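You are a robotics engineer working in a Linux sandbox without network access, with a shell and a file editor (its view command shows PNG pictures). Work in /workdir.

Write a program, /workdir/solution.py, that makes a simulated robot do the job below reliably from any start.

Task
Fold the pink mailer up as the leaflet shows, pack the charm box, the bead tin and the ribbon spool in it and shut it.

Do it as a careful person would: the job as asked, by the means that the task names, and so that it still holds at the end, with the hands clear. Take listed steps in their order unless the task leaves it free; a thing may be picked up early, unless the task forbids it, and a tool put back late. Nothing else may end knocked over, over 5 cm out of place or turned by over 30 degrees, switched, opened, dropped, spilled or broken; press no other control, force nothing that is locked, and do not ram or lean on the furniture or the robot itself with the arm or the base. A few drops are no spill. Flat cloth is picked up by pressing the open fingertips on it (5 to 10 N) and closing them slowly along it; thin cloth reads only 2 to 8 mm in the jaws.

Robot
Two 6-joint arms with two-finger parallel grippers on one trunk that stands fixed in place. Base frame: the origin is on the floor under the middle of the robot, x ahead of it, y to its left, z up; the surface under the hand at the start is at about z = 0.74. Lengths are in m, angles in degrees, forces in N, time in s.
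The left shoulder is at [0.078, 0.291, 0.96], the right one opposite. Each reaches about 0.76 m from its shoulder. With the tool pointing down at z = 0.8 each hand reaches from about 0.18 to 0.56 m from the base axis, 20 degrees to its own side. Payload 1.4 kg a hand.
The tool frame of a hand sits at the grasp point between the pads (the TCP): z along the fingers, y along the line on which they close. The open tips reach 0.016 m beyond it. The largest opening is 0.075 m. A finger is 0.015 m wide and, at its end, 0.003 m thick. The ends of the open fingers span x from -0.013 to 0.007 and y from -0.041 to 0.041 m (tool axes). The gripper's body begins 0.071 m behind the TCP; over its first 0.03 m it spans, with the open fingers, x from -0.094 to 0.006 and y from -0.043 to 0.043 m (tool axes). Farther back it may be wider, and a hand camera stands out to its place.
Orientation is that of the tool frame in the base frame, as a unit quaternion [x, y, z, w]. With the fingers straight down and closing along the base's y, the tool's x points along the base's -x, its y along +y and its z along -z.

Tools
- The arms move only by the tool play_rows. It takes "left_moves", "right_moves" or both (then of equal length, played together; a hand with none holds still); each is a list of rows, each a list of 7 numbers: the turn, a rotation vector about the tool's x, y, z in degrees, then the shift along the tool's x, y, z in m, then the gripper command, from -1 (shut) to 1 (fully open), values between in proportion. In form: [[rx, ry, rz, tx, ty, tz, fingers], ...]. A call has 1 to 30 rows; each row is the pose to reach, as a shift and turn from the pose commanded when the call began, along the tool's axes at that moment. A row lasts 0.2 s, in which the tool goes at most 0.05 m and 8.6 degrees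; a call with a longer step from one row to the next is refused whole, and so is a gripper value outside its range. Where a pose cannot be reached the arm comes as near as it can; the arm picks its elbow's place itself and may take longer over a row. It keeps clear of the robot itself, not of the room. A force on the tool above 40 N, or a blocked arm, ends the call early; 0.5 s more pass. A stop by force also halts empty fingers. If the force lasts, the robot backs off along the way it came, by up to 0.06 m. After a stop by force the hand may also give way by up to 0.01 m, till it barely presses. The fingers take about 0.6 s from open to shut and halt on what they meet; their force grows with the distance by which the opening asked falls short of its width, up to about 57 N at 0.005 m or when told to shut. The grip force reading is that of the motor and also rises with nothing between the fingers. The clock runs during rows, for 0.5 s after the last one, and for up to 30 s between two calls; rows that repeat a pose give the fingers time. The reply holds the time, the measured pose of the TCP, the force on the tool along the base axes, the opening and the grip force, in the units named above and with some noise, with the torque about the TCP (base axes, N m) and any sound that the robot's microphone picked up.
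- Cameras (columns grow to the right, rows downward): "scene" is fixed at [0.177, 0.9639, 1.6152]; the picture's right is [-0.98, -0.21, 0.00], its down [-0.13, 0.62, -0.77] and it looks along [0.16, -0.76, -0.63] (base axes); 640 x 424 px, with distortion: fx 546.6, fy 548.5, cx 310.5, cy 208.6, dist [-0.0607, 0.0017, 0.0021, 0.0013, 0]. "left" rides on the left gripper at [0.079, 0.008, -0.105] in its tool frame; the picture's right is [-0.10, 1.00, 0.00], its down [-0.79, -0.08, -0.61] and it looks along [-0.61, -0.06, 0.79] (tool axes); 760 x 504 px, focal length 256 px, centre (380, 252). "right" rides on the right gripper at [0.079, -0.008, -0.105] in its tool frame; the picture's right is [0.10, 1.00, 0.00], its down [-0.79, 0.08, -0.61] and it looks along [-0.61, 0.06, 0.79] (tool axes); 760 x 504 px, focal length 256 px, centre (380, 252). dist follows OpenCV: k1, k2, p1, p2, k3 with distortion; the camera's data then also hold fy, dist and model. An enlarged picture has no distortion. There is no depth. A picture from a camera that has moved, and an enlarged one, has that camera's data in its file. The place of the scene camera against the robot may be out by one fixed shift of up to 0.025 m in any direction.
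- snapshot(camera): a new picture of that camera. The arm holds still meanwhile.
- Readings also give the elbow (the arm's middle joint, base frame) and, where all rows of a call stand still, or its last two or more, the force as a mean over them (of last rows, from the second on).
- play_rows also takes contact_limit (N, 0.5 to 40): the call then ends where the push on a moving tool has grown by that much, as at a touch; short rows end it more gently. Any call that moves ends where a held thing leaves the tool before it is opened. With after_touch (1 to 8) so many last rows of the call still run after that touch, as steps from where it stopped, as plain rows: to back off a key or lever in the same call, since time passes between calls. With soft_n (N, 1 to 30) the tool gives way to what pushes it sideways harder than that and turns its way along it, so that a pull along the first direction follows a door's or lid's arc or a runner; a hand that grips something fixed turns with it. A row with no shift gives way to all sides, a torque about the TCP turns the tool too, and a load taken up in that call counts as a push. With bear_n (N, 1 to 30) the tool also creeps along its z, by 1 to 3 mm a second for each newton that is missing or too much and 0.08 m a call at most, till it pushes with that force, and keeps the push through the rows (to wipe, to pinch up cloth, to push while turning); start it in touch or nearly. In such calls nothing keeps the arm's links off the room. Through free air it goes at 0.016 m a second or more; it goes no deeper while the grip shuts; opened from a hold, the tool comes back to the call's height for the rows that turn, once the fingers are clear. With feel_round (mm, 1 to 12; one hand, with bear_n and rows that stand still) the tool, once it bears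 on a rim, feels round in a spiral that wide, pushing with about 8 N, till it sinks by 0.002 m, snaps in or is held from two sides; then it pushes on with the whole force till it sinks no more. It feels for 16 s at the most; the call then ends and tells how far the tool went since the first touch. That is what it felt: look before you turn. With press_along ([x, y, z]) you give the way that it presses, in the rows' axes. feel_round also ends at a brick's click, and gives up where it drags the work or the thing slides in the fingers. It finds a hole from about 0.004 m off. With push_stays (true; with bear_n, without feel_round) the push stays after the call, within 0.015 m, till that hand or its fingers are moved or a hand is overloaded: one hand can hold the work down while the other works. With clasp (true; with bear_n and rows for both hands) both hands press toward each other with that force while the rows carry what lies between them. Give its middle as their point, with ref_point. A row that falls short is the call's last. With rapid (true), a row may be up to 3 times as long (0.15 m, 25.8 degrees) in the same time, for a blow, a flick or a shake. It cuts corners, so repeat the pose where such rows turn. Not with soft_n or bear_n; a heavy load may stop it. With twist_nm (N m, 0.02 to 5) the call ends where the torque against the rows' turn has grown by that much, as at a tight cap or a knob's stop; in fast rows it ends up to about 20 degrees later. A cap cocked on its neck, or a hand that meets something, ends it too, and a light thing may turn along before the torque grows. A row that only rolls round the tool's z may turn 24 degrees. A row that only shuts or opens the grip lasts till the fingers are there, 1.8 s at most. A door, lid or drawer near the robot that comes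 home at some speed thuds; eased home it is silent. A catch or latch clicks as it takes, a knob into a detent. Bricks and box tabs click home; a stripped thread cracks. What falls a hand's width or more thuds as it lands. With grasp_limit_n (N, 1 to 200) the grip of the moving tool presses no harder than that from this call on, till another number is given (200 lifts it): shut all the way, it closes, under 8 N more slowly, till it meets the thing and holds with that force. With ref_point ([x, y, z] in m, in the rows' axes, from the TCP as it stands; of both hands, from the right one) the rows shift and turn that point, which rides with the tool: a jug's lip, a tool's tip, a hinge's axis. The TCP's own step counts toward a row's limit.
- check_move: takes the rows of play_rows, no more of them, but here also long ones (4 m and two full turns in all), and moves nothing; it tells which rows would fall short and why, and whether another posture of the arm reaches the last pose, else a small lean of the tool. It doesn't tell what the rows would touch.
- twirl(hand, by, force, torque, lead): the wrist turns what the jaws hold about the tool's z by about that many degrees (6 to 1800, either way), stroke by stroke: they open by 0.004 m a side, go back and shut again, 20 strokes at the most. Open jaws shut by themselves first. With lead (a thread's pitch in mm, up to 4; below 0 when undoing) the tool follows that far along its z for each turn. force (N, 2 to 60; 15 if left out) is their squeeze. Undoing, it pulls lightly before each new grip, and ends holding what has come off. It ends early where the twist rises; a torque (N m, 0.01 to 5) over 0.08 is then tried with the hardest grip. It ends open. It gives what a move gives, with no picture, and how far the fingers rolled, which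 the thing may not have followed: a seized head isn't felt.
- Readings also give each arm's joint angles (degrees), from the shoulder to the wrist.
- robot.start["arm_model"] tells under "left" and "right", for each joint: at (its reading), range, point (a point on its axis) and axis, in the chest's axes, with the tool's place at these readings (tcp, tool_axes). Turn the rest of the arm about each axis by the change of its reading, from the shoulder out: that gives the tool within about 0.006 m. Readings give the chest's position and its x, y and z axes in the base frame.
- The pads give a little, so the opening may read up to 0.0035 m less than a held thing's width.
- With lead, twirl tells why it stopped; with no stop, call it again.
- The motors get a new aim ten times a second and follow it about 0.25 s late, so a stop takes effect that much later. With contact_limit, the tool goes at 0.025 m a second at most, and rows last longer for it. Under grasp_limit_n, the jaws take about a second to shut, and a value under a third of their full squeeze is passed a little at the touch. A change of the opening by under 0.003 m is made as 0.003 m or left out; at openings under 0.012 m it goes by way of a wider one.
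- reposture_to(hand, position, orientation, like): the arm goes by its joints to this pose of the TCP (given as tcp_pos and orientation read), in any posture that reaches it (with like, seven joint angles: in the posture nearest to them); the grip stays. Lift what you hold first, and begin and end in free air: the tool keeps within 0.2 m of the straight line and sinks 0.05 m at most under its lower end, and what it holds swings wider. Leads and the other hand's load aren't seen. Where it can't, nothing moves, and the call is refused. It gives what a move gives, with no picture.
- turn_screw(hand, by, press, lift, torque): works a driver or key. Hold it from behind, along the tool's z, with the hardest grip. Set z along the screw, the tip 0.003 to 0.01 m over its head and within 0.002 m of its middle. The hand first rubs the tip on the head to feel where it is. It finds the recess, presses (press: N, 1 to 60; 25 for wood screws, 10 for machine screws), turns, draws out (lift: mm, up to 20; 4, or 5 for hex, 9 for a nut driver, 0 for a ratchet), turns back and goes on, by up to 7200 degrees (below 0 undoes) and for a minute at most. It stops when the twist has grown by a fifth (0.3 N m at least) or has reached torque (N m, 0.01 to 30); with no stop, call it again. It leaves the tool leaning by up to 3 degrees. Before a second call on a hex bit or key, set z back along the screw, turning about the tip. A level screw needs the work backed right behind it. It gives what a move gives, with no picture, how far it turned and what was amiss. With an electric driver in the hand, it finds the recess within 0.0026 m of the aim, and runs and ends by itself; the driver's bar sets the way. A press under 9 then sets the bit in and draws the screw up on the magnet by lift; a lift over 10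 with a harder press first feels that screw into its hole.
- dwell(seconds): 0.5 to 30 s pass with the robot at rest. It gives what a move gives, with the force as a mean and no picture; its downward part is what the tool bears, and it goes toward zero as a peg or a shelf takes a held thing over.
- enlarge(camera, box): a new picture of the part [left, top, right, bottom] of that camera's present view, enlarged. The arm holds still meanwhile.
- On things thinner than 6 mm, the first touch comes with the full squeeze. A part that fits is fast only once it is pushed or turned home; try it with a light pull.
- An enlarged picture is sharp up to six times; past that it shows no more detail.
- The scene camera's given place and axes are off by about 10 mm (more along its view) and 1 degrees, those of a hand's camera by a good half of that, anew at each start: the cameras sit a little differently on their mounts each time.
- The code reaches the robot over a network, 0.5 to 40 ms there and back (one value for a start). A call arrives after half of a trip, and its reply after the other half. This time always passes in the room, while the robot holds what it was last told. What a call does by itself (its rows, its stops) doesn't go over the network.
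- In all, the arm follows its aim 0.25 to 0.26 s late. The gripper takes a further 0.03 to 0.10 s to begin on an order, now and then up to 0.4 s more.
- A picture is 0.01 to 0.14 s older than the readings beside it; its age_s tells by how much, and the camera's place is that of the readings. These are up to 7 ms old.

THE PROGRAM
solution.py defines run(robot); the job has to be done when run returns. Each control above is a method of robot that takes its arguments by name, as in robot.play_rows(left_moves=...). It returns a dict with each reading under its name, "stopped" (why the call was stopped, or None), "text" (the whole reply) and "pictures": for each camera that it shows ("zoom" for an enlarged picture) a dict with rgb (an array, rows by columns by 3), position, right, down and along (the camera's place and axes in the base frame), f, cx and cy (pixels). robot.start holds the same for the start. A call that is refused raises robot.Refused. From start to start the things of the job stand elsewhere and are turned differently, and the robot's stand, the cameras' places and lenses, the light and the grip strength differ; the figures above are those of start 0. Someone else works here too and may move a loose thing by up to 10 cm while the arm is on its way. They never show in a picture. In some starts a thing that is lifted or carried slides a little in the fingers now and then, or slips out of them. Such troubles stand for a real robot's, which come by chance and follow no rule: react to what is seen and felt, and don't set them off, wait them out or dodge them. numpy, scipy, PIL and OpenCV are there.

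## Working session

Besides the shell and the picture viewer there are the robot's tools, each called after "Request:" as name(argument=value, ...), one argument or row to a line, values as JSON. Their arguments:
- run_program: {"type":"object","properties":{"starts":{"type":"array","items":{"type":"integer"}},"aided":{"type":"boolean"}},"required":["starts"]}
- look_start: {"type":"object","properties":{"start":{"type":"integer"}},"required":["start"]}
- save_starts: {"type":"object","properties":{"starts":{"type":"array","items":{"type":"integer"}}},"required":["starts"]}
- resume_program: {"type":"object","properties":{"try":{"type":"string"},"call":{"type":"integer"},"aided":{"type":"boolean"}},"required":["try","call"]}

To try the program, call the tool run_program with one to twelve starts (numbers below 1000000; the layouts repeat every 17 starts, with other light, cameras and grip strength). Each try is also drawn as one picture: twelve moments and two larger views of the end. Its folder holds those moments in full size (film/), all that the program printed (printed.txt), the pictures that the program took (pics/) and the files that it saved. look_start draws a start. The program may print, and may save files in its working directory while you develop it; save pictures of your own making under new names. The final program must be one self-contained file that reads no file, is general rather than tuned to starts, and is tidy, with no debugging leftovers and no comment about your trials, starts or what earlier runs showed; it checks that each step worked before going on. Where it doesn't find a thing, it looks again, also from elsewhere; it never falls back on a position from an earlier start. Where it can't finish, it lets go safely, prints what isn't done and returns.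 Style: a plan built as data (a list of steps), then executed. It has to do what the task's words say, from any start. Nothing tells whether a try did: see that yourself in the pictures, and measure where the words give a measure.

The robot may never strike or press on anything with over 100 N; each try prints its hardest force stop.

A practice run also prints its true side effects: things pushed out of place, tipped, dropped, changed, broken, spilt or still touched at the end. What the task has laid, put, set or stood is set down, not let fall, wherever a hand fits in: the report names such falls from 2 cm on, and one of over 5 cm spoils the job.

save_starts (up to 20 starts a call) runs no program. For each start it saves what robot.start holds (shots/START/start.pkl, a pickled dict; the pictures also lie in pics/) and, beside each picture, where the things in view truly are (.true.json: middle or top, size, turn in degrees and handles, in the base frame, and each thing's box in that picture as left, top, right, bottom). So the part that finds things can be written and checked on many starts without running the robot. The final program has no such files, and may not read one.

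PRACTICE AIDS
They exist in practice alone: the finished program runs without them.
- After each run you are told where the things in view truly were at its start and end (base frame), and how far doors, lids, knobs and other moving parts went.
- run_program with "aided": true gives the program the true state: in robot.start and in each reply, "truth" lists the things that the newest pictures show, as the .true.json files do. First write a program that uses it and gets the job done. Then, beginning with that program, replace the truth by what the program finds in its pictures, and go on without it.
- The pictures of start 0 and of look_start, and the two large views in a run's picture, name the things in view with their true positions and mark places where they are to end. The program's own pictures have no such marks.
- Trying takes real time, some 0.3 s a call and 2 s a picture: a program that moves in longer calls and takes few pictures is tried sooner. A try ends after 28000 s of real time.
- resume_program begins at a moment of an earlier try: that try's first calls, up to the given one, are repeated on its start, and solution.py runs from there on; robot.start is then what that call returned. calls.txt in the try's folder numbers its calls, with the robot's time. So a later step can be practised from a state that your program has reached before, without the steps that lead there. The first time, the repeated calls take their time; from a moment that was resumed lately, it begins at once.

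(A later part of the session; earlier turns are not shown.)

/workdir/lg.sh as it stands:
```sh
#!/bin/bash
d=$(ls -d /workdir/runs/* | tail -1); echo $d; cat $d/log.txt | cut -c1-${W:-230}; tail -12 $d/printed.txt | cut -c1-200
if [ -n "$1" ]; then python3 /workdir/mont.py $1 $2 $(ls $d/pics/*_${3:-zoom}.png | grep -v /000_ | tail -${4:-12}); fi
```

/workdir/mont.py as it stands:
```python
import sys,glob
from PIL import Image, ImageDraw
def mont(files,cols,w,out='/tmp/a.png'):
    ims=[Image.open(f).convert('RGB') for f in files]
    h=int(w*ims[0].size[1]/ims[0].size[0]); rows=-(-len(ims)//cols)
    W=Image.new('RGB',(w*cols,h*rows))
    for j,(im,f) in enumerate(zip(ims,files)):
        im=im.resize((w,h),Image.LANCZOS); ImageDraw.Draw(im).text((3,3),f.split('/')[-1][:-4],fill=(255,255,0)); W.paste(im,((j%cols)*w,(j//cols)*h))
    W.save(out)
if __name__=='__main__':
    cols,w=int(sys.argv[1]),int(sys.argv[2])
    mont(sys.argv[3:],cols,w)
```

```bash
cd /workdir; ./lg.sh 3 440
```

```text
/workdir/runs/012_start3
 70 hold    l [-0.9 73.   0.7] aim+ [ 1 -3  1] F [ 0.1  0.9 11.5] w0.0 | box [6 4 1] 0 0 
tilt 3 4
 72 at edge r [  -1.5 -222.7    0.3] aim+ [1 1 0] F [ 0.7 -5.   3.9] w40.3 | box [6 4 1] 1 0 
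 73 a2      r [  -2.2 -222.3    3.1] aim+ [2 0 1] F [ 0.7 -4.1 -1. ] w40.3 | box [6 4 1] 1 0 
 74 a4      r [  -2.6 -222.4    7.8] aim+ [2 0 1] F [ 0.  -3.6 -0.2] w40.3 | box [6 4 1] 1 0 ROW=2
 76 a7      r [  -2.4 -221.5   15.5] aim+ [2 0 0] F [-0.9 -3.8  0.3] w40.3 | box [6 4 1] 1 0 RIW=2 ROW=4 RWT=3
 77 a10     r [  -2.3 -220.4   22. ] aim+ [2 0 0] F [-0.6 -4.3 -0.3] w40.3 | box [6 4 1] 1 0 RIW=4 ROW=5 RWT=4
 78 a14     r [  -2.6 -218.9   29.4] aim+ [2 0 2] F [ 0.2 -3.3 -0.6] w40.3 | box [6 4 1] 1 0 RIW=6 ROW=7 RWT=6
 80 a18     r [  -2.6 -216.3   37.3] aim+ [2 0 3] F [-0.  -2.8 -0.1] w40.3 | box [6 4 1] 1 0 RIW=7 ROW=9 RWT=8
 81 a24     r [  -2.7 -210.7   50.1] aim+ [3 0 2] F [ 0.5 -3.6  0.3] w40.3 | box [6 4 1] 1 0 RIW=10 ROW=12 RWT=11
 82 a30     r [  -3.7 -191.6   61.1] aim+ [  4 -13   3] F [ 1.  -0.1 -0.1] w40.0 | box [6 4 1] 1 0 
 83 off     r [   1.1 -220.9   73.8] aim+ [-1 -2  1] F [-1.1  1.6 -0.5] w40.0 | box [6 4 1] 1 0 
tilt 15 4
 85 at edge r [  -1.  -223.     1.1] aim+ [ 1  1 -1] F [ 0.3 -5.7  3.9] w40.3 | box [6 4 1] 1 0 
 86 a2      r [  -1.2 -222.7    2.6] aim+ [1 0 2] F [ 1.2 -4.  -1.9] w40.3 | box [6 4 1] 1 0 
 87 a4      r [  -1.  -222.9    8.1] aim+ [1 1 1] F [ 1.1 -3.5 -1.6] w40.3 | box [6 4 1] 1 0 ROW=2
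 89 a7      r [  -1.  -222.1   14.7] aim+ [1 1 1] F [-0.4 -4.  -1.9] w40.3 | box [6 4 1] 1 0 RIW=2 ROW=4 RWT=2
 90 a10     r [  -1.2 -221.1   21. ] aim+ [1 1 1] F [-0.2 -3.8 -0.3] w40.3 | box [6 4 1] 1 0 RIW=4 ROW=5 RWT=4
 91 a14     r [  -1.2 -218.9   30.8] aim+ [1 0 0] F [-0.1 -4.8 -0.3] w40.3 | box [6 4 1] 1 0 RIW=6 ROW=7 RWT=7
 93 a18     r [  -1.4 -216.4   38.4] aim+ [1 0 1] F [-0.2 -2.6  0.4] w40.3 | box [6 4 1] 1 0 RIW=8 ROW=9 RWT=8
 94 a24     r [  -1.5 -211.2   51.1] aim+ [1 0 1] F [ 1.  -2.6  0.1] w40.3 | box [6 4 1] 1 0 RIW=9 ROW=13 RWT=10
 95 a30     r [  -2.8 -196.2   62.5] aim+ [ 3 -9  2] F [-0.1  0.3 -0.2] w40.0 | box [6 4 1] 1 0 
 96 off     r [  -2.6 -221.8   73.2] aim+ [ 2 -1  2] F [-1.3  0.3 -0.9] w40.0 | box [6 4 1] 1 0 
tilt 3 8
 98 at edge r [  -3.5 -221.4    0.6] aim+ [ 3 -1 -1] F [-0.2 -6.8  4.6] w40.6 | box [6 4 1] 1 0 
 99 a2      r [  -3.5 -221.3    2. ] aim+ [ 3 -1  3] F [ 1.1 -6.9 -1.9] w40.6 | box [6 4 1] 1 0 
100 a4      r [  -3.3 -221.2    6.8] aim+ [ 3 -1  2] F [ 0.  -8.  -0.3] w40.6 | box [6 4 1] 1 0 ROW=2
102 a7      r [  -2.7 -220.8   14.2] aim+ [ 3 -1  2] F [ 0.6 -5.9 -0.3] w40.6 | box [6 5 1] 1 0 RIW=3 ROW=3 RWT=3
103 a10     r [  -3.  -219.2   21.6] aim+ [ 3 -1  1] F [ 1.2 -5.7  0.3] w40.6 | box [6 5 1] 1 0 RIW=6 ROW=3 RWT=6
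104 a14     r [  -3.  -217.    28.2] aim+ [ 3 -1  3] F [-0.2 -6.7  0.9] w40.6 | box [6 5 1] 1 0 RIW=8 ROW=4 RWT=9
106 a18     r [  -3.3 -213.9   36.7] aim+ [ 3 -2  3] F [ 0.2 -5.8  0.6] w40.6 | box [6 5 1] 1 0 RIW=12 ROW=5 RWT=12
107 a24     r [  -3.3 -207.1   49.4] aim+ [ 3 -4  3] F [-0.7 -5.5  0.8] w40.6 | box [6 5 1] 1 0 RIW=15 ROW=7 RWT=18
108 a30     r [  -3.6 -196.    59.6] aim+ [ 3 -9  5] F [ 0.2 -3.   0.6] w40.3 | box [6 5 1] 1 0 RIW=15 ROW=5 RWT=33
109 off     r [  -0.7 -221.3   75.2] aim+ [ 0 -2  0] F [ 1.4  0.5 -0.4] w40.0 | box [6 5 1] 1 0 RWT=12
```

```bash
cd /workdir; ls; ls runs; wc -l src/* dev/*; cat src/a_geom.py src/b_arm.py
```

```text
ba0.py
cal0.py
cal1.py
cal2.py
dev
fr.py
geo0.py
lg.sh
mont.py
pics
rect0.py
runs
shots
solution.py
src
start0
t_guess.py
002_start11
003_start11
004_start3
005_start3
006_start10
006_start3
007_start3
008_start3
009_start3
010_start3
011_start3
012_start3
     96 src/a_geom.py
    201 src/b_arm.py
     96 src/c_vision.py
    107 src/d_blank.py
      0 dev/__pycache__
     72 dev/bot.py
     52 dev/dv.py
     52 dev/kin.py
     56 dev/vis0.py
    732 total
import cv2
import numpy as np
from scipy.ndimage import map_coordinates
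from scipy.optimize import least_squares
from scipy.spatial.transform import Rotation

SIDES = ("left", "right")
TABLE = 0.740
X, Y, Z = np.eye(3)


class Trouble(Exception):
    """A step did not come out as it should."""


# ---------------------------------------------------------------- geometry

def unit(v):
    v = np.asarray(v, float)
    return v / np.linalg.norm(v)


def sin(degrees):
    return np.sin(np.radians(degrees))


def cos(degrees):
    return np.cos(np.radians(degrees))


def pose(R=None, p=(0, 0, 0)):
    T = np.eye(4)
    if R is not None:
        T[:3, :3] = R
    T[:3, 3] = p
    return T


def inv(T):
    return pose(T[:3, :3].T, -T[:3, :3].T @ T[:3, 3])


def app(T, points):
    return np.asarray(points, float) @ T[:3, :3].T + T[:3, 3]


def rot(axis, degrees):
    x, y, z = unit(axis)
    K = np.array([[0, -z, y], [z, 0, -x], [-y, x, 0]])
    return np.eye(3) + sin(degrees) * K + (1 - cos(degrees)) * K @ K


def about(point, axis, degrees):
    R = rot(axis, degrees)
    return pose(R, point - R @ np.asarray(point, float))


def rotvec(R):
    return Rotation.from_matrix(R).as_rotvec()


def nudge(v):
    """The pose of a turn v[:3] (degrees) and a shift v[3:] (mm)."""
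    return pose(Rotation.from_rotvec(v[:3], degrees=True).as_matrix(), np.asarray(v[3:]) / 1000)


def frame(z, x):
    """Axes with the given z, and an x as near the given one as may be."""
    z, x = unit(z), np.asarray(x, float)
    x = unit(x - z * (x @ z))
    return np.column_stack([x, np.cross(z, x), z])


def between(A, B, t):
    turn = Rotation.from_rotvec(t * rotvec(A[:3, :3].T @ B[:3, :3])).as_matrix()
    return pose(A[:3, :3] @ turn, A[:3, 3] + t * (B[:3, 3] - A[:3, 3]))


def apart(A, B):
    """Distance and angle between two poses."""
    return np.linalg.norm(A[:3, 3] - B[:3, 3]), np.degrees(np.linalg.norm(rotvec(A[:3, :3].T @ B[:3, :3])))


def on_table(x, y, yaw):
    return pose(rot(Z, yaw), (x, y, TABLE))


def heading(T):
    return np.degrees(np.arctan2(T[1, 0], T[0, 0]))


def downward(p, yaw=0.0, pitch=0.0, roll=0.0):
    """A tool pose with the fingers down, then leant forward (pitch) and to the left (roll), and turned."""
    return pose(rot(Z, yaw) @ rot(Y, -pitch) @ rot(X, roll) @ frame(-Z, -X), p)


# ---------------------------------------------------------------- arms

JOINTS = [0, 1, 3, 4, 5, 6]
JOINT_LAG = np.array([0.2, 0.75, 0.55, 0.45, 0.45, 0.38])   # degrees by which friction holds each joint back
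STIFFNESS = np.array([80, 80, 80, 10, 10, 10])              # N m per radian
BACKLASH = np.array([0.16, 0.03, 0.0, 0.0, 0.0, 0.05])      # degrees by which each link trails its motor
# Expected spread of what is calibrated: camera mount, arm base, joint zeros, sag per N m.
SPREAD = np.array([0.8, 0.8, 0.8, 8, 8, 14, 0.3, 0.3, 0.3, 5, 5, 3, 1, 1, 1.5, 2, 1.5, 1, 0.1, 0.15, 0.4, 0.4])


class Arm:
    """Kinematics of one arm, with the difference between where it reads and where it truly is."""

    def __init__(self, start, side):
        model = start["arm_model"][side]
        chest = pose(None, (0, 0, start["chest position"][2]))
        self.side = side
        self.rest = np.array(model["at"])[JOINTS]
        self.limits = np.array(model["range"])[JOINTS]
        self.points = app(chest, np.array(model["point"])[JOINTS])
        self.axes = np.array([unit(a) for a in np.array(model["axis"])[JOINTS]])
        self.tool = pose(frame(model["tool_axes"][2], model["tool_axes"][0]), app(chest, model["tcp"]))
        self.command = self.reading(start)
        self.given_mount = inv(self.command) @ Picture(start["pictures"][side]).pose
        self.q = self.wanted = self.solve(self.command, self.rest)[0]
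        self.lead = np.zeros(6)
        self.push = np.zeros(3)
        self.trailing = np.zeros(6)
        self.opening = start[side + "_gripper_width"]
        self.calibrate(np.zeros(len(SPREAD)))

    def calibrate(self, values):
        self.values = values
        self.mount = self.given_mount @ nudge(values[:6])
        self.base = pose(None, self.points[0]) @ nudge(values[6:12]) @ pose(None, -self.points[0])
        self.zeros = values[12:18]
        self.sag = np.r_[0, values[18:22], 0]

    def reading(self, reply):
        return pose(Rotation.from_quat(reply[self.side + "_orientation"]).as_matrix(), reply[self.side + "_tcp_pos"])

    def chain(self, q):
        """The tool's pose, and a point and the direction of each joint's axis."""
        T, points, axes = np.eye(4), [], []
        for point, axis, turn in zip(self.points, self.axes, q - self.rest):
            points.append(app(T, point))
            axes.append(T[:3, :3] @ axis)
            T = T @ about(point, axis, turn)
        return T @ self.tool, np.array(points), np.array(axes)

    def solve(self, T, q):
        """Joint angles near q that read as the pose T, and by how much they miss it."""
        q = np.array(q, float)
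        for _ in range(30):
            now, points, axes = self.chain(q)
            miss = np.r_[T[:3, 3] - now[:3, 3], 0.2 * rotvec(T[:3, :3] @ now[:3, :3].T)]
            if np.linalg.norm(miss) < 2e-5:
                break
            J = np.vstack([np.cross(axes, now[:3, 3] - points).T, 0.2 * axes.T])
            step = np.linalg.solve(J.T @ J + 1e-5 * np.eye(6), J.T @ miss)
            q += np.degrees(step * min(1, 0.4 / np.abs(step).max()))
            q[2] = np.clip(q[2], 1, 178)
        return q, np.linalg.norm(miss)

    def weight(self, q):
        """The torque that the links' weight puts on each joint."""
        T, points, axes = self.chain(q)
        middles = np.vstack([(points[1:4] + points[2:5]) / 2, app(T, [(-0.044, 0, -0.15), (-0.035, 0, -0.085)])])
        pull = np.outer([1.4, 1.0, 0.45, 0.4, 0.7], -9.8 * Z)
        torques = np.einsum("jlk,jk->jl", np.cross(middles[None] - points[:, None], pull[None]), axes)
        return (torques * np.triu(np.ones((6, 5)), -1)).sum(1)

    def true_pose(self, q, trailing=0.0, weight=None):
        weight = self.weight(q) if weight is None else weight
        return self.base @ self.chain(q + self.zeros + self.sag * weight - BACKLASH * trailing)[0]

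    def joints_for(self, T, near):
        """The readings at which the tool truly has the pose T, and the degrees left to the nearest joint stop."""
        q, miss = self.solve(inv(self.base) @ T, near + self.zeros)
        q = q - self.zeros - self.sag * self.weight(q)
        room = np.minimum(q - self.limits[:, 0], self.limits[:, 1] - q)
        room[2] -= 15
        return q, (room.min() if miss < 1e-3 else -90.0)

    def give(self, q, force):
        """The degrees by which the joints give way when the fingertips push with this force."""
        T, points, axes = self.chain(q)
        return np.degrees(np.cross(axes, app(T, (0, 0, 0.016)) - points) @ force / STIFFNESS)

    def room(self, T):
        bearing = np.degrees(np.arctan2(*(T[:2, 3] - self.points[0, :2])[::-1]))
        return self.joints_for(T, np.array([bearing * self.axes[0, 2], 30, 100, 50, 90, 0]))[1]

    @property
    def pose(self):
        return self.true_pose(self.q, self.trailing)

    @property
    def aim(self):
        return self.true_pose(self.wanted)


class Rig:
    """The robot, moved in true poses of the tools."""

    def __init__(self, robot):
        self.robot = robot
        self.reply = robot.start
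        self.arms = {side: Arm(robot.start, side) for side in SIDES}

    def call(self, name, **arguments):
        reply = getattr(self.robot, name)(**arguments)
        if "clock" in reply:
            self.reply = reply
            for arm in self.arms.values():
                arm.q = arm.solve(arm.reading(reply), np.array(reply[arm.side + "_joint angles"])[JOINTS])[0]
        return reply

    def force(self, side):
        return np.array(self.reply.get(side + "_mean force", self.reply[side + "_contact_force"]))

    def width(self, side):
        return self.reply[side + "_gripper_width"]

    def plan_rows(self, arm, path, pushes, step):
        """For each row on the way through the poses of path: joints wanted, their lead, the push and the command."""
        rows, last, q, lead, pushed = [], arm.aim, arm.wanted, arm.lead, arm.push
        for goal, push in zip(path, np.broadcast_to(pushes, (len(path), 3))):
            distance, angle = apart(last, goal)
            change = np.linalg.norm(push - pushed)
            count = int(np.ceil(max((distance + 0.002 * change) / step, (angle + change) / min(6.0, 400 * step), 1e-3)))
            for t in np.arange(1, count + 1) / count:
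                new, room = arm.joints_for(between(last, goal, t), q)
                if room < -6:
                    raise Trouble(f"the {arm.side} hand cannot reach {np.round(goal[:3, 3], 3)}")
                force = pushed + t * (push - pushed)
                lead = np.clip(lead + 2 * (new - q), -JOINT_LAG, JOINT_LAG)
                q = new
                rows.append((q, lead, force, arm.chain(q + lead + arm.give(q, force))[0]))
            last, pushed = goal, push
        return rows

    def move(self, paths, pushes=None, step=0.03, opening=None, linger=0, **options):
        """Take the hands along their paths (side: poses), pushing as told (side: forces). Tells if it was stopped."""
        plans = {side: self.plan_rows(self.arms[side], np.reshape(path, (-1, 4, 4)), (pushes or {}).get(side, 0.0), step)
                 for side, path in paths.items()}
        count = max(map(len, plans.values())) + linger
        for side, plan in plans.items():
            plan += plan[-1:] * (count - len(plan))
            if opening is not None:
                self.arms[side].opening = opening
        for first in range(0, count, 30):
            parts = {side: plan[first:first + 30] for side, plan in plans.items()}
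            moves = {side + "_moves": self.as_rows(self.arms[side], part) for side, part in parts.items()}
            stopped = self.call("play_rows", **moves, **options)["stopped"]
            for side, part in parts.items():
                self.note_command(self.arms[side], part, stopped)
            if stopped:
                return True
        return False

    @staticmethod
    def as_rows(arm, part):
        fingers = float(np.clip(arm.opening / 0.0375 - 1, -1, 1))
        steps = [inv(arm.command) @ row[-1] for row in part]
        return [[*np.degrees(rotvec(T[:3, :3])).tolist(), *T[:3, 3].tolist(), fingers] for T in steps]

    def note_command(self, arm, part, stopped):
        """After a stop the command lies on the rows' line, as far along as the tool got."""
        if stopped:
            commands = [arm.command] + [row[-1] for row in part]
            line = [between(a, b, t) for a, b in zip(commands, commands[1:]) for t in np.linspace(0, 1, 21)]
            here = arm.reading(self.reply)
            arm.command = min(line, key=lambda T: np.dot(apart(T, here), (1, 0.002)))
            arm.wanted, arm.lead, arm.push = arm.solve(arm.command, arm.q)[0], np.zeros(6), np.zeros(3)
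        else:
            arm.wanted, arm.lead, arm.push, arm.command = part[-1]
        arm.trailing = arm.lead / JOINT_LAG

    def go(self, side, path, push=0.0, **options):
        return self.move({side: path}, {side: push}, **options)

    def shift(self, side, by, **options):
        return self.go(side, pose(None, by) @ self.arms[side].aim, **options)

    def fingers(self, side, opening, **options):
        arm = self.arms[side]
        self.go(side, arm.aim, arm.push, opening=opening, linger=2, **options)
        return self.width(side)

    def look(self, side, box=None):
        """A picture from a hand's camera, with the calibrated pose of that camera."""
        if box is None:
            picture = Picture(self.call("snapshot", camera=side)["pictures"][side])
        else:
            picture = Picture(self.call("enlarge", camera=side, box=box)["pictures"]["zoom"])
        arm = self.arms[side]
        picture.pose = arm.pose @ arm.mount
        return picture

wc: dev/__pycache__: Is a directory
```

```bash
cd /workdir; cat src/c_vision.py src/d_blank.py; cat dev/dv.py; cat solution.py; cat lg.sh
```

```text
# ---------------------------------------------------------------- pictures

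class Picture:
    def __init__(self, data):
        self.rgb = np.asarray(data["rgb"])
        self.pose = pose(frame(data["along"], data["right"]), data["position"])
        self.focal = np.array([data["f"], data.get("fy", data["f"])])
        self.centre = np.array([data["cx"], data["cy"]])
        self.distortion = data.get("dist")
        smooth = cv2.GaussianBlur(self.rgb.astype(np.float32), (0, 0), 0.7)
        self.light = smooth.mean(2)
        self.colour = smooth / self.white(smooth)
        red, green, blue = np.moveaxis(self.colour, 2, 0)
        self.pinkness = red + blue - 2 * green

    def white(self, smooth):
        """The colour of the table top, which is the commonest pale thing."""
        pixels = smooth[::4, ::4].reshape(-1, 3) + 1
        pale = pixels[(np.abs(np.log(pixels[:, 0] / pixels[:, 1]) - 0.05) < 0.15) & (pixels[:, 1] > 90)]
        if len(pale) < 200:
            return np.array([200.0, 190.0, 172.0], np.float32)
        return np.median(pale[pale[:, 1] >= np.median(pale[:, 1])], axis=0)

    def pink(self):
        red, green, blue = np.moveaxis(np.log(self.colour + 0.02), 2, 0)
        return (red - green > 0.17) & (red - green < 0.8) & (blue - green > 0.02) & (red > -1.2)

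    def pale(self):
        red, green, blue = np.moveaxis(np.log(self.colour + 0.02), 2, 0)
        return (np.abs(red - green) < 0.12) & (np.abs(blue - green) < 0.2) & (green > -0.6)

    def project(self, points, camera=None):
        """Pixels of points; those behind the camera come out far off the picture."""
        local = app(inv(self.pose if camera is None else camera), points)
        x, y = np.moveaxis(local[..., :2] / np.maximum(local[..., 2:], 1e-4), -1, 0)
        if self.distortion is not None:
            k1, k2, p1, p2, k3 = self.distortion
            r = np.minimum(x * x + y * y, 1.0)
            scale = 1 + r * (k1 + r * (k2 + r * k3))
            x, y = x * scale + 2 * p1 * x * y + p2 * (r + 2 * x * x), y * scale + 2 * p2 * x * y + p1 * (r + 2 * y * y)
        return self.centre + self.focal * np.stack([x, y], -1)

    def from_above(self, image, T, xs, ys):
        """The image spread over the grid xs, ys of the plane z = 0 of the pose T; zero outside the view."""
        grid = np.stack([*np.meshgrid(xs, ys), np.zeros((len(ys), len(xs)))], -1)
        pixels = np.clip(self.project(app(T, grid)), -50, 5000).astype(np.float32)
        return cv2.remap(image.astype(np.float32), pixels, None, cv2.INTER_LINEAR)


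def find_fingertips(pictures):
    """Directions to both fingertips in the camera's axes, from enlarged pictures with different backgrounds."""
    light = np.max([p.light / np.percentile(p.light, 70) for p in pictures], axis=0)
    dark = light < (np.percentile(light, 5) + np.percentile(light, 50)) / 2
    count, labels, stats, _ = cv2.connectedComponentsWithStats(dark.astype(np.uint8))
    fingers = sorted(range(1, count), key=lambda i: -stats[i, cv2.CC_STAT_AREA])[:2]
    if len(fingers) < 2 or min(stats[fingers, cv2.CC_STAT_AREA]) < 1500:
        raise Trouble("a hand's camera does not show its fingertips")
    focal, centre, tips = pictures[0].focal, pictures[0].centre, []
    for finger in fingers:
        rows, columns = np.nonzero(labels == finger)
        tip = np.array([columns[rows < rows.min() + 0.006 * focal[0]].mean(), rows.min()])
        tips.append((tip - centre) / focal)
    return np.array(sorted(tips, key=lambda tip: tip[0]))


def edge_marks(corners, spacing=0.004):
    """Points along the sides of a closed outline, and the direction of the side at each."""
    points, directions = [], []
    for a, b in zip(corners, np.roll(corners, -1, axis=0)):
        length = np.linalg.norm(b - a)
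        if length >= 0.005:
            count = max(1, int((length - 0.003) / spacing))
            along = 0.0015 + (np.arange(count) + 0.5) / count * (length - 0.003)
            points += [a + (b - a) * t / length for t in along]
            directions += [(b - a) / length] * count
    return np.array(points), np.array(directions)


def find_edges(picture, camera, points, directions, outward, reach):
    """Search across each edge point for the end of the pink: which were found, where, and the edge's normal."""
    pixels = picture.project(points, camera)
    tangent = picture.project(points + 1e-4 * directions, camera) - pixels
    normal = tangent[:, ::-1] * (-1, 1) / (np.linalg.norm(tangent, axis=1, keepdims=True) + 1e-12)
    normal *= np.sign(((picture.project(points + 1e-4 * outward, camera) - pixels) * normal).sum(1, keepdims=True))
    offsets = np.arange(-reach - 3, reach + 3.1, 0.5)
    where = np.moveaxis(pixels[:, None] + normal[:, None] * offsets[:, None], -1, 0)[::-1]
    pinkness = map_coordinates(picture.pinkness, where, order=1, cval=np.nan)
    green = map_coordinates(picture.colour[..., 1], where, order=1)
    drop = np.nan_to_num(pinkness[:, :-6] - pinkness[:, 6:], nan=-1.0)
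    index, best = np.arange(len(points)), drop[:, 3:-3].argmax(1) + 3
    before, peak, after = (drop[index, best + k] for k in (-1, 0, 1))
    fine = np.clip(0.5 * (before - after) / np.minimum(before - 2 * peak + after, -1e-6), -1, 1)
    found = (peak > 0.1) & (green[index, np.minimum(best + 14, len(offsets) - 1)] > 0.45)
    return found, pixels + normal * (offsets[best + 3] + 0.5 * fine)[:, None], normal


# ---------------------------------------------------------------- the flat blank
# The mailer's axes: origin on the table under the middle of its floor, x from the front wall to the lid, y to the left.

CARD = 0.003
HALF_OUTLINE = np.array([
    (-110, 0), (-111.5, 5.4), (-115.3, 9.3), (-120.8, 10.8), (-120.8, 90), (-118.7, 90), (-116.8, 118.5), (-103, 143.4),
    (-65.4, 143.4), (-61.4, 139), (-59.8, 139), (-59.8, 156.3), (-55.9, 156.3), (-52.8, 222.3), (52.8, 222.3),
    (55.9, 156.3), (59.8, 156.3), (59.8, 139), (61.4, 139), (65.4, 143.4), (103, 143.4), (116.8, 118.5), (118.7, 90),
    (120.8, 90), (122.5, 82), (127.2, 96.8), (137.6, 110.4), (153.2, 123.5), (171.4, 134.7), (209.4, 134.7),
    (227.6, 82.3), (234.8, 82.3), (234.8, 76.8), (272.2, 76.6), (280.8, 73.3), (288.3, 65.6), (291, 56.8), (291, 0)]) / 1000
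OUTLINE = np.vstack([HALF_OUTLINE, (HALF_OUTLINE * (1, -1))[-2:0:-1]])


def guess_blank(pictures):
    """The pose of the flat blank that best matches the pink in the pictures, and how well it does (up to 1)."""
    cell = 0.006
    xs, ys = np.arange(-0.2, 1.1, cell), np.arange(-0.9, 0.7, cell)
    votes = sum(p.from_above(p.pink() * 1.0 - p.pale(), on_table(0, 0, 0), xs, ys) for p in pictures)
    votes = np.clip(votes, -1, 1)
    half, best = 58, (-1, None)
    for yaw in range(-180, 180, 3):
        shape = np.zeros((2 * half + 1, 2 * half + 1), np.float32)
        cv2.fillPoly(shape, [np.round(OUTLINE @ rot(Z, yaw)[:2, :2].T / cell + half).astype(np.int32)], 1)
        pattern = 2 * shape - cv2.dilate(shape, np.ones((11, 11)))
        _, score, _, (i, j) = cv2.minMaxLoc(cv2.matchTemplate(votes, pattern, cv2.TM_CCORR) / np.abs(pattern).sum())
        if score > best[0]:
            best = score, on_table(xs[i + half], ys[j + half], yaw)
    return best[1], best[0]


def fit_flat(picture, mailer):
    """The camera's pose in the axes of the flat blank, from its outline; None if that is not seen well."""
    points, directions = edge_marks(np.c_[OUTLINE, np.full(len(OUTLINE), CARD)])
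    outward, camera = np.cross(Z, directions), inv(mailer) @ picture.pose
    for reach in (45, 45, 35, 25, 18, 12, 6, 4, 3):
        found, edges, normals = find_edges(picture, camera, points, directions, outward, reach)

        def misses(v):
            across = ((picture.project(points[found], camera @ nudge(v)) - edges[found]) * normals[found]).sum(1)
            return np.r_[across, v * (0.5, 0.5, 0.5, 0.03, 0.03, 0.03)]

        fit = least_squares(misses, np.zeros(6), loss="cauchy", f_scale=reach / 5, x_scale=(1, 1, 1, 4, 4, 4), max_nfev=25)
        camera = camera @ nudge(fit.x)
    return camera if (np.abs(fit.fun[:-6]) < 0.7).sum() > 140 else None


# ---------------------------------------------------------------- calibration

TIP_BOX = [260, 150, 500, 290]
TIP_OPENING = 0.06
TIP_MARKS = np.array([(0.004, side * (TIP_OPENING / 2 + 0.0015), 0.016) for side in (-1, 1)])
PARKED = {"left": downward((0.28, 0.33, 0.97)), "right": downward((0.28, -0.40, 0.97))}


def viewing_poses(arm, mailer, count):
    """Varied poses low over the blank from which the hand's camera sees it, in an order that is short to travel."""
    draw, poses = np.random.default_rng(0).uniform, []
    for _ in range(4000):
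        T = downward(app(mailer, draw((-0.12, -0.2, 0.07), (0.15, 0.2, 0.15))), *draw((-90, -15, -40), (90, 35, 40)))
        camera, sight = app(T, (0.079, 0, -0.105)), T[:3, :3] @ (-0.4, 0, 0.9)
        seen = camera + sight * (TABLE - camera[2]) / sight[2]
        clear = min(camera[0], app(T, (-0.044, 0, -0.2))[0]) > 0.21
        if clear and np.linalg.norm(seen - app(mailer, (0.04, 0, 0))) < 0.13 and arm.room(T) > 10:
            poses.append(T)
        if len(poses) == count:
            break
    ordered = [arm.aim]
    while poses:
        ordered.append(poses.pop(np.argmin([np.dot(apart(ordered[-1], T), (1, 0.004)) for T in poses])))
    return ordered[1:]


def calibrate(rig, side, mailer, count=14):
    """Fit the arm and its camera to views of the flat blank. Returns the blank's pose, as fitted along with them."""
    arm, views, close_ups = rig.arms[side], [], []
    for i, T in enumerate(viewing_poses(arm, mailer, count)):
        rig.go(side, T, opening=TIP_OPENING, linger=2)
        camera = fit_flat(rig.look(side), mailer)
        if camera is not None:
            views.append((arm.q, arm.trailing, arm.weight(arm.q), camera))
        if i % 4 == 1:
            close_ups.append(rig.look(side, TIP_BOX))
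    if len(views) < count / 2:
        raise Trouble(f"the {side} camera does not see the blank well")
    tips = find_fingertips(close_ups)
    marks = TIP_MARKS + np.outer((-0.5, 0.5), Y) * (rig.width(side) - TIP_OPENING)

    def blank(v):
        return mailer @ nudge((0, 0, v[-3], v[-2], v[-1], 0))

    def misses(v):
        arm.calibrate(v[:-3] * SPREAD)
        rows = []
        for q, trailing, weight, camera in views:
            error = inv(arm.true_pose(q, trailing, weight)) @ blank(v) @ camera @ inv(arm.mount)
            rows += [error[:3, 3] / 0.0007, np.degrees(rotvec(error[:3, :3])) / 0.12]
        local = app(inv(arm.mount), marks)
        rows.append((local[:, :2] / local[:, 2:] - tips).ravel() / 0.001)
        return np.concatenate(rows + [v[:-3], v[-3:] * ((0.1, 0.01, 0.01) if side == "right" else (10, 5, 5))])

    fit = least_squares(misses, np.r_[arm.values / SPREAD, 0, 0, 0], method="lm", max_nfev=300)
    fit = least_squares(misses, fit.x, loss="soft_l1", f_scale=1.5, max_nfev=8)
    arm.calibrate(fit.x[:-3] * SPREAD)
    rig.debug = views, fit
    return blank(fit.x)


import sys,glob,pickle,os
for _f in sorted(glob.glob('/workdir/src/*.py')): exec(compile(open(_f).read(),_f,'exec'),globals())
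np.set_printoptions(suppress=True,linewidth=200)
SH={'front wall':'FW','back wall':'BW','lid':'LID'}
class Dev(Rig):
    n=0; truth=None
    def call(s,name,**kw):
        r=Rig.call(s,name,**kw); s.n+=1
        if 'truth' in r: s.truth=r['truth']
        if name in('play_rows','reposture_to'):
            for l in r['text'].split('\n'):
                if not l.startswith(('clock','left_','right_','chest','left joints','right joints')): print('    !',s.n,l[:200].replace('the force on the tool changed by as much as was asked; the commanded pose now lies on the row\'s line, as far along as the tool got','touch'))
        return r
    def __getstate__(s):
        d=dict(s.__dict__); d.pop('robot'); d['reply']={k:v for k,v in d['reply'].items() if k!='pictures'}; return d
    def save(s,name): pickle.dump(s,open(f'state_{name}.pkl','wb')); print(f'== saved {name} at call {s.n}')
    def T(s): return {t['name']:t for t in (s.truth or [])}
    def angs(s):
        sh=lambda n:SH.get(n[12:],''.join(w[0] for w in n.split()[2:]).upper())
        return {sh(n):t['now'] for n,t in sorted(s.T().items()) if 'now' in t}
    def trueM(s):
        m=s.T()['pink mailer']; return on_table(*m['centre'][:2],m['yaw']+90)
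    def rep(s,k,tag='',pt=(0,0,.016),only=None):
        a=s.arms[k]; I=inv(s.M); p=app(I@a.pose,pt)*1000; e=app(I@a.aim,pt)*1000-p; m=s.T().get('pink mailer',{'centre':[0,0,0],'yaw':0,'tilt':0})
        c=app(I,m['centre'])*1000
        print(f'{s.n:3d} {tag:8s}{k[0]}',np.round(p,1),'aim+',np.round(e).astype(int),'F',np.round(I[:3,:3]@s.force(k),1),f'w{s.width(k)*1000:.1f}','| box',np.round(c).astype(int),round(m['yaw']+90-heading(s.M)),m['tilt'],' '.join(f'{n}={v:.0f}' for n,v in s.angs().items() if (abs(v)>1.5 if only is None else n in only)))
    def scene(s,half=0.2,at=(0.03,0,0.05)):
        sc=s.sc; pts=sc.project(app(s.M,np.array(at)+half*np.array([(1,0,0),(-1,0,0),(0,1,0),(0,-1,0)])))
        c=pts.mean(0); w=np.abs(pts-c).max(); 
        s.call('enlarge',camera='scene',box=[int(max(0,c[0]-w)),int(max(0,c[1]-w*.66)),int(min(639,c[0]+w)),int(min(423,c[1]+w*.66))])
def quiet(): sys.stdout=open('log.txt','w',buffering=1)
def load(robot,run,name):
    s=pickle.load(open(f'/workdir/runs/{run}/state_{name}.pkl','rb')); s.robot=robot
    for a in s.arms.values(): a.__dict__.setdefault('push',np.zeros(3))
    return s
def tool(M,point,z,x,at=(0,0,.016)):
    R=frame(z,x); return M@pose(R,np.asarray(point,float)-R@at)
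def relocate(b,k):
    p=b.look(k); C=fit_flat(p,b.M)
    if C is None: print('   relocate failed'); return b.M
    M=p.pose@inv(C); print('   relocated',np.round(app(inv(b.M),M[:3,3])*1000,1),round(heading(M)-heading(b.M),1)); 
    b.M=on_table(M[0,3],M[1,3],heading(M)); return b.M
def truthM(b):
    T=b.T(); A=[];B=[]
    for n,p in (('front wall',(-59,0)),('back wall',(59,0)),('left outer wall',(0,93.3)),('right outer wall',(0,-93.3))):
        if 'pink mailer '+n in T: A.append(p);B.append(T['pink mailer '+n]['pivot'][:2])
    A=np.array(A+[(0,0)])/1000;B=np.array(B+[T['pink mailer']['centre'][:2]]); a=A-A.mean(0); c=B-B.mean(0)
    yaw=np.degrees(np.arctan2((a[:,0]*c[:,1]-a[:,1]*c[:,0]).sum(),(a*c).sum())) if len(A)>2 else T['pink mailer']['yaw']+90
    return on_table(*(B.mean(0)-rot(Z,yaw)[:2,:2]@A.mean(0)),yaw)
def sync(b):
    if not hasattr(b,'off'): b.off=b.M@inv(truthM(b))
    b.M=b.off@truthM(b); return b.M
import sys; sys.path.insert(0,'/workdir/dev')
from dv import *
def run(robot):
    quiet(); b=load(robot,'007_start3','cal'); M=sync(b)
    H=lambda h:tool(M,(0,0.07,h),(0.1,-.5,-1),(-1,0.2,0))
    b.go('left',[H(0.06),H(0.015)],opening=0); b.go('left',H(0.002),step=0.01);  b.go('left',H(0.002),-10*Z,step=0.01,linger=2); b.rep('left','hold')
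    w=0.04; at=(0,-w/2,0.016)
    for t,N in ((3,4),(15,4),(3,8)):
        print('tilt',t,N)
        F=lambda v,h,t=t:tool(b.M,(0,v,h),(0,sin(t),-cos(t)),(-1,0,0),at)
        A=lambda a,r=0.129:F(-0.0933-r*cos(a),r*sin(a))
        sync(b); b.go('right',[F(-0.25,0.04),F(-0.232,0.008)],opening=w); R=b.M[:3,:3]
        b.go('right',[F(-0.229,0),F(-0.222,0),F(-0.222,0)],[(0,0,-1.5),R@(0,2,-1.5),R@(0,N,-1.5)],step=0.005); b.rep('right','at edge',at)
        for a in (2,4,7,10,14,18,24,30):
            b.go('right',A(a),R@(0,N*cos(a),-N*sin(a)),step=0.01); b.rep('right',f'a{a}',at)
            if a in (4,14) : b.look('right',[270,170,400,256])
            if b.angs()['ROW']+b.angs()['RIW']<a/4 and a>5: break
        b.go('right',A(a,0.15)); b.rep('right','off',at)
        if b.angs()['ROW']+b.angs()['RIW']>5: break
#!/bin/bash
d=$(ls -d /workdir/runs/* | tail -1); echo $d; cat $d/log.txt | cut -c1-${W:-230}; tail -12 $d/printed.txt | cut -c1-200
if [ -n "$1" ]; then python3 /workdir/mont.py $1 $2 $(ls $d/pics/*_${3:-zoom}.png | grep -v /000_ | tail -${4:-12}); fi
```

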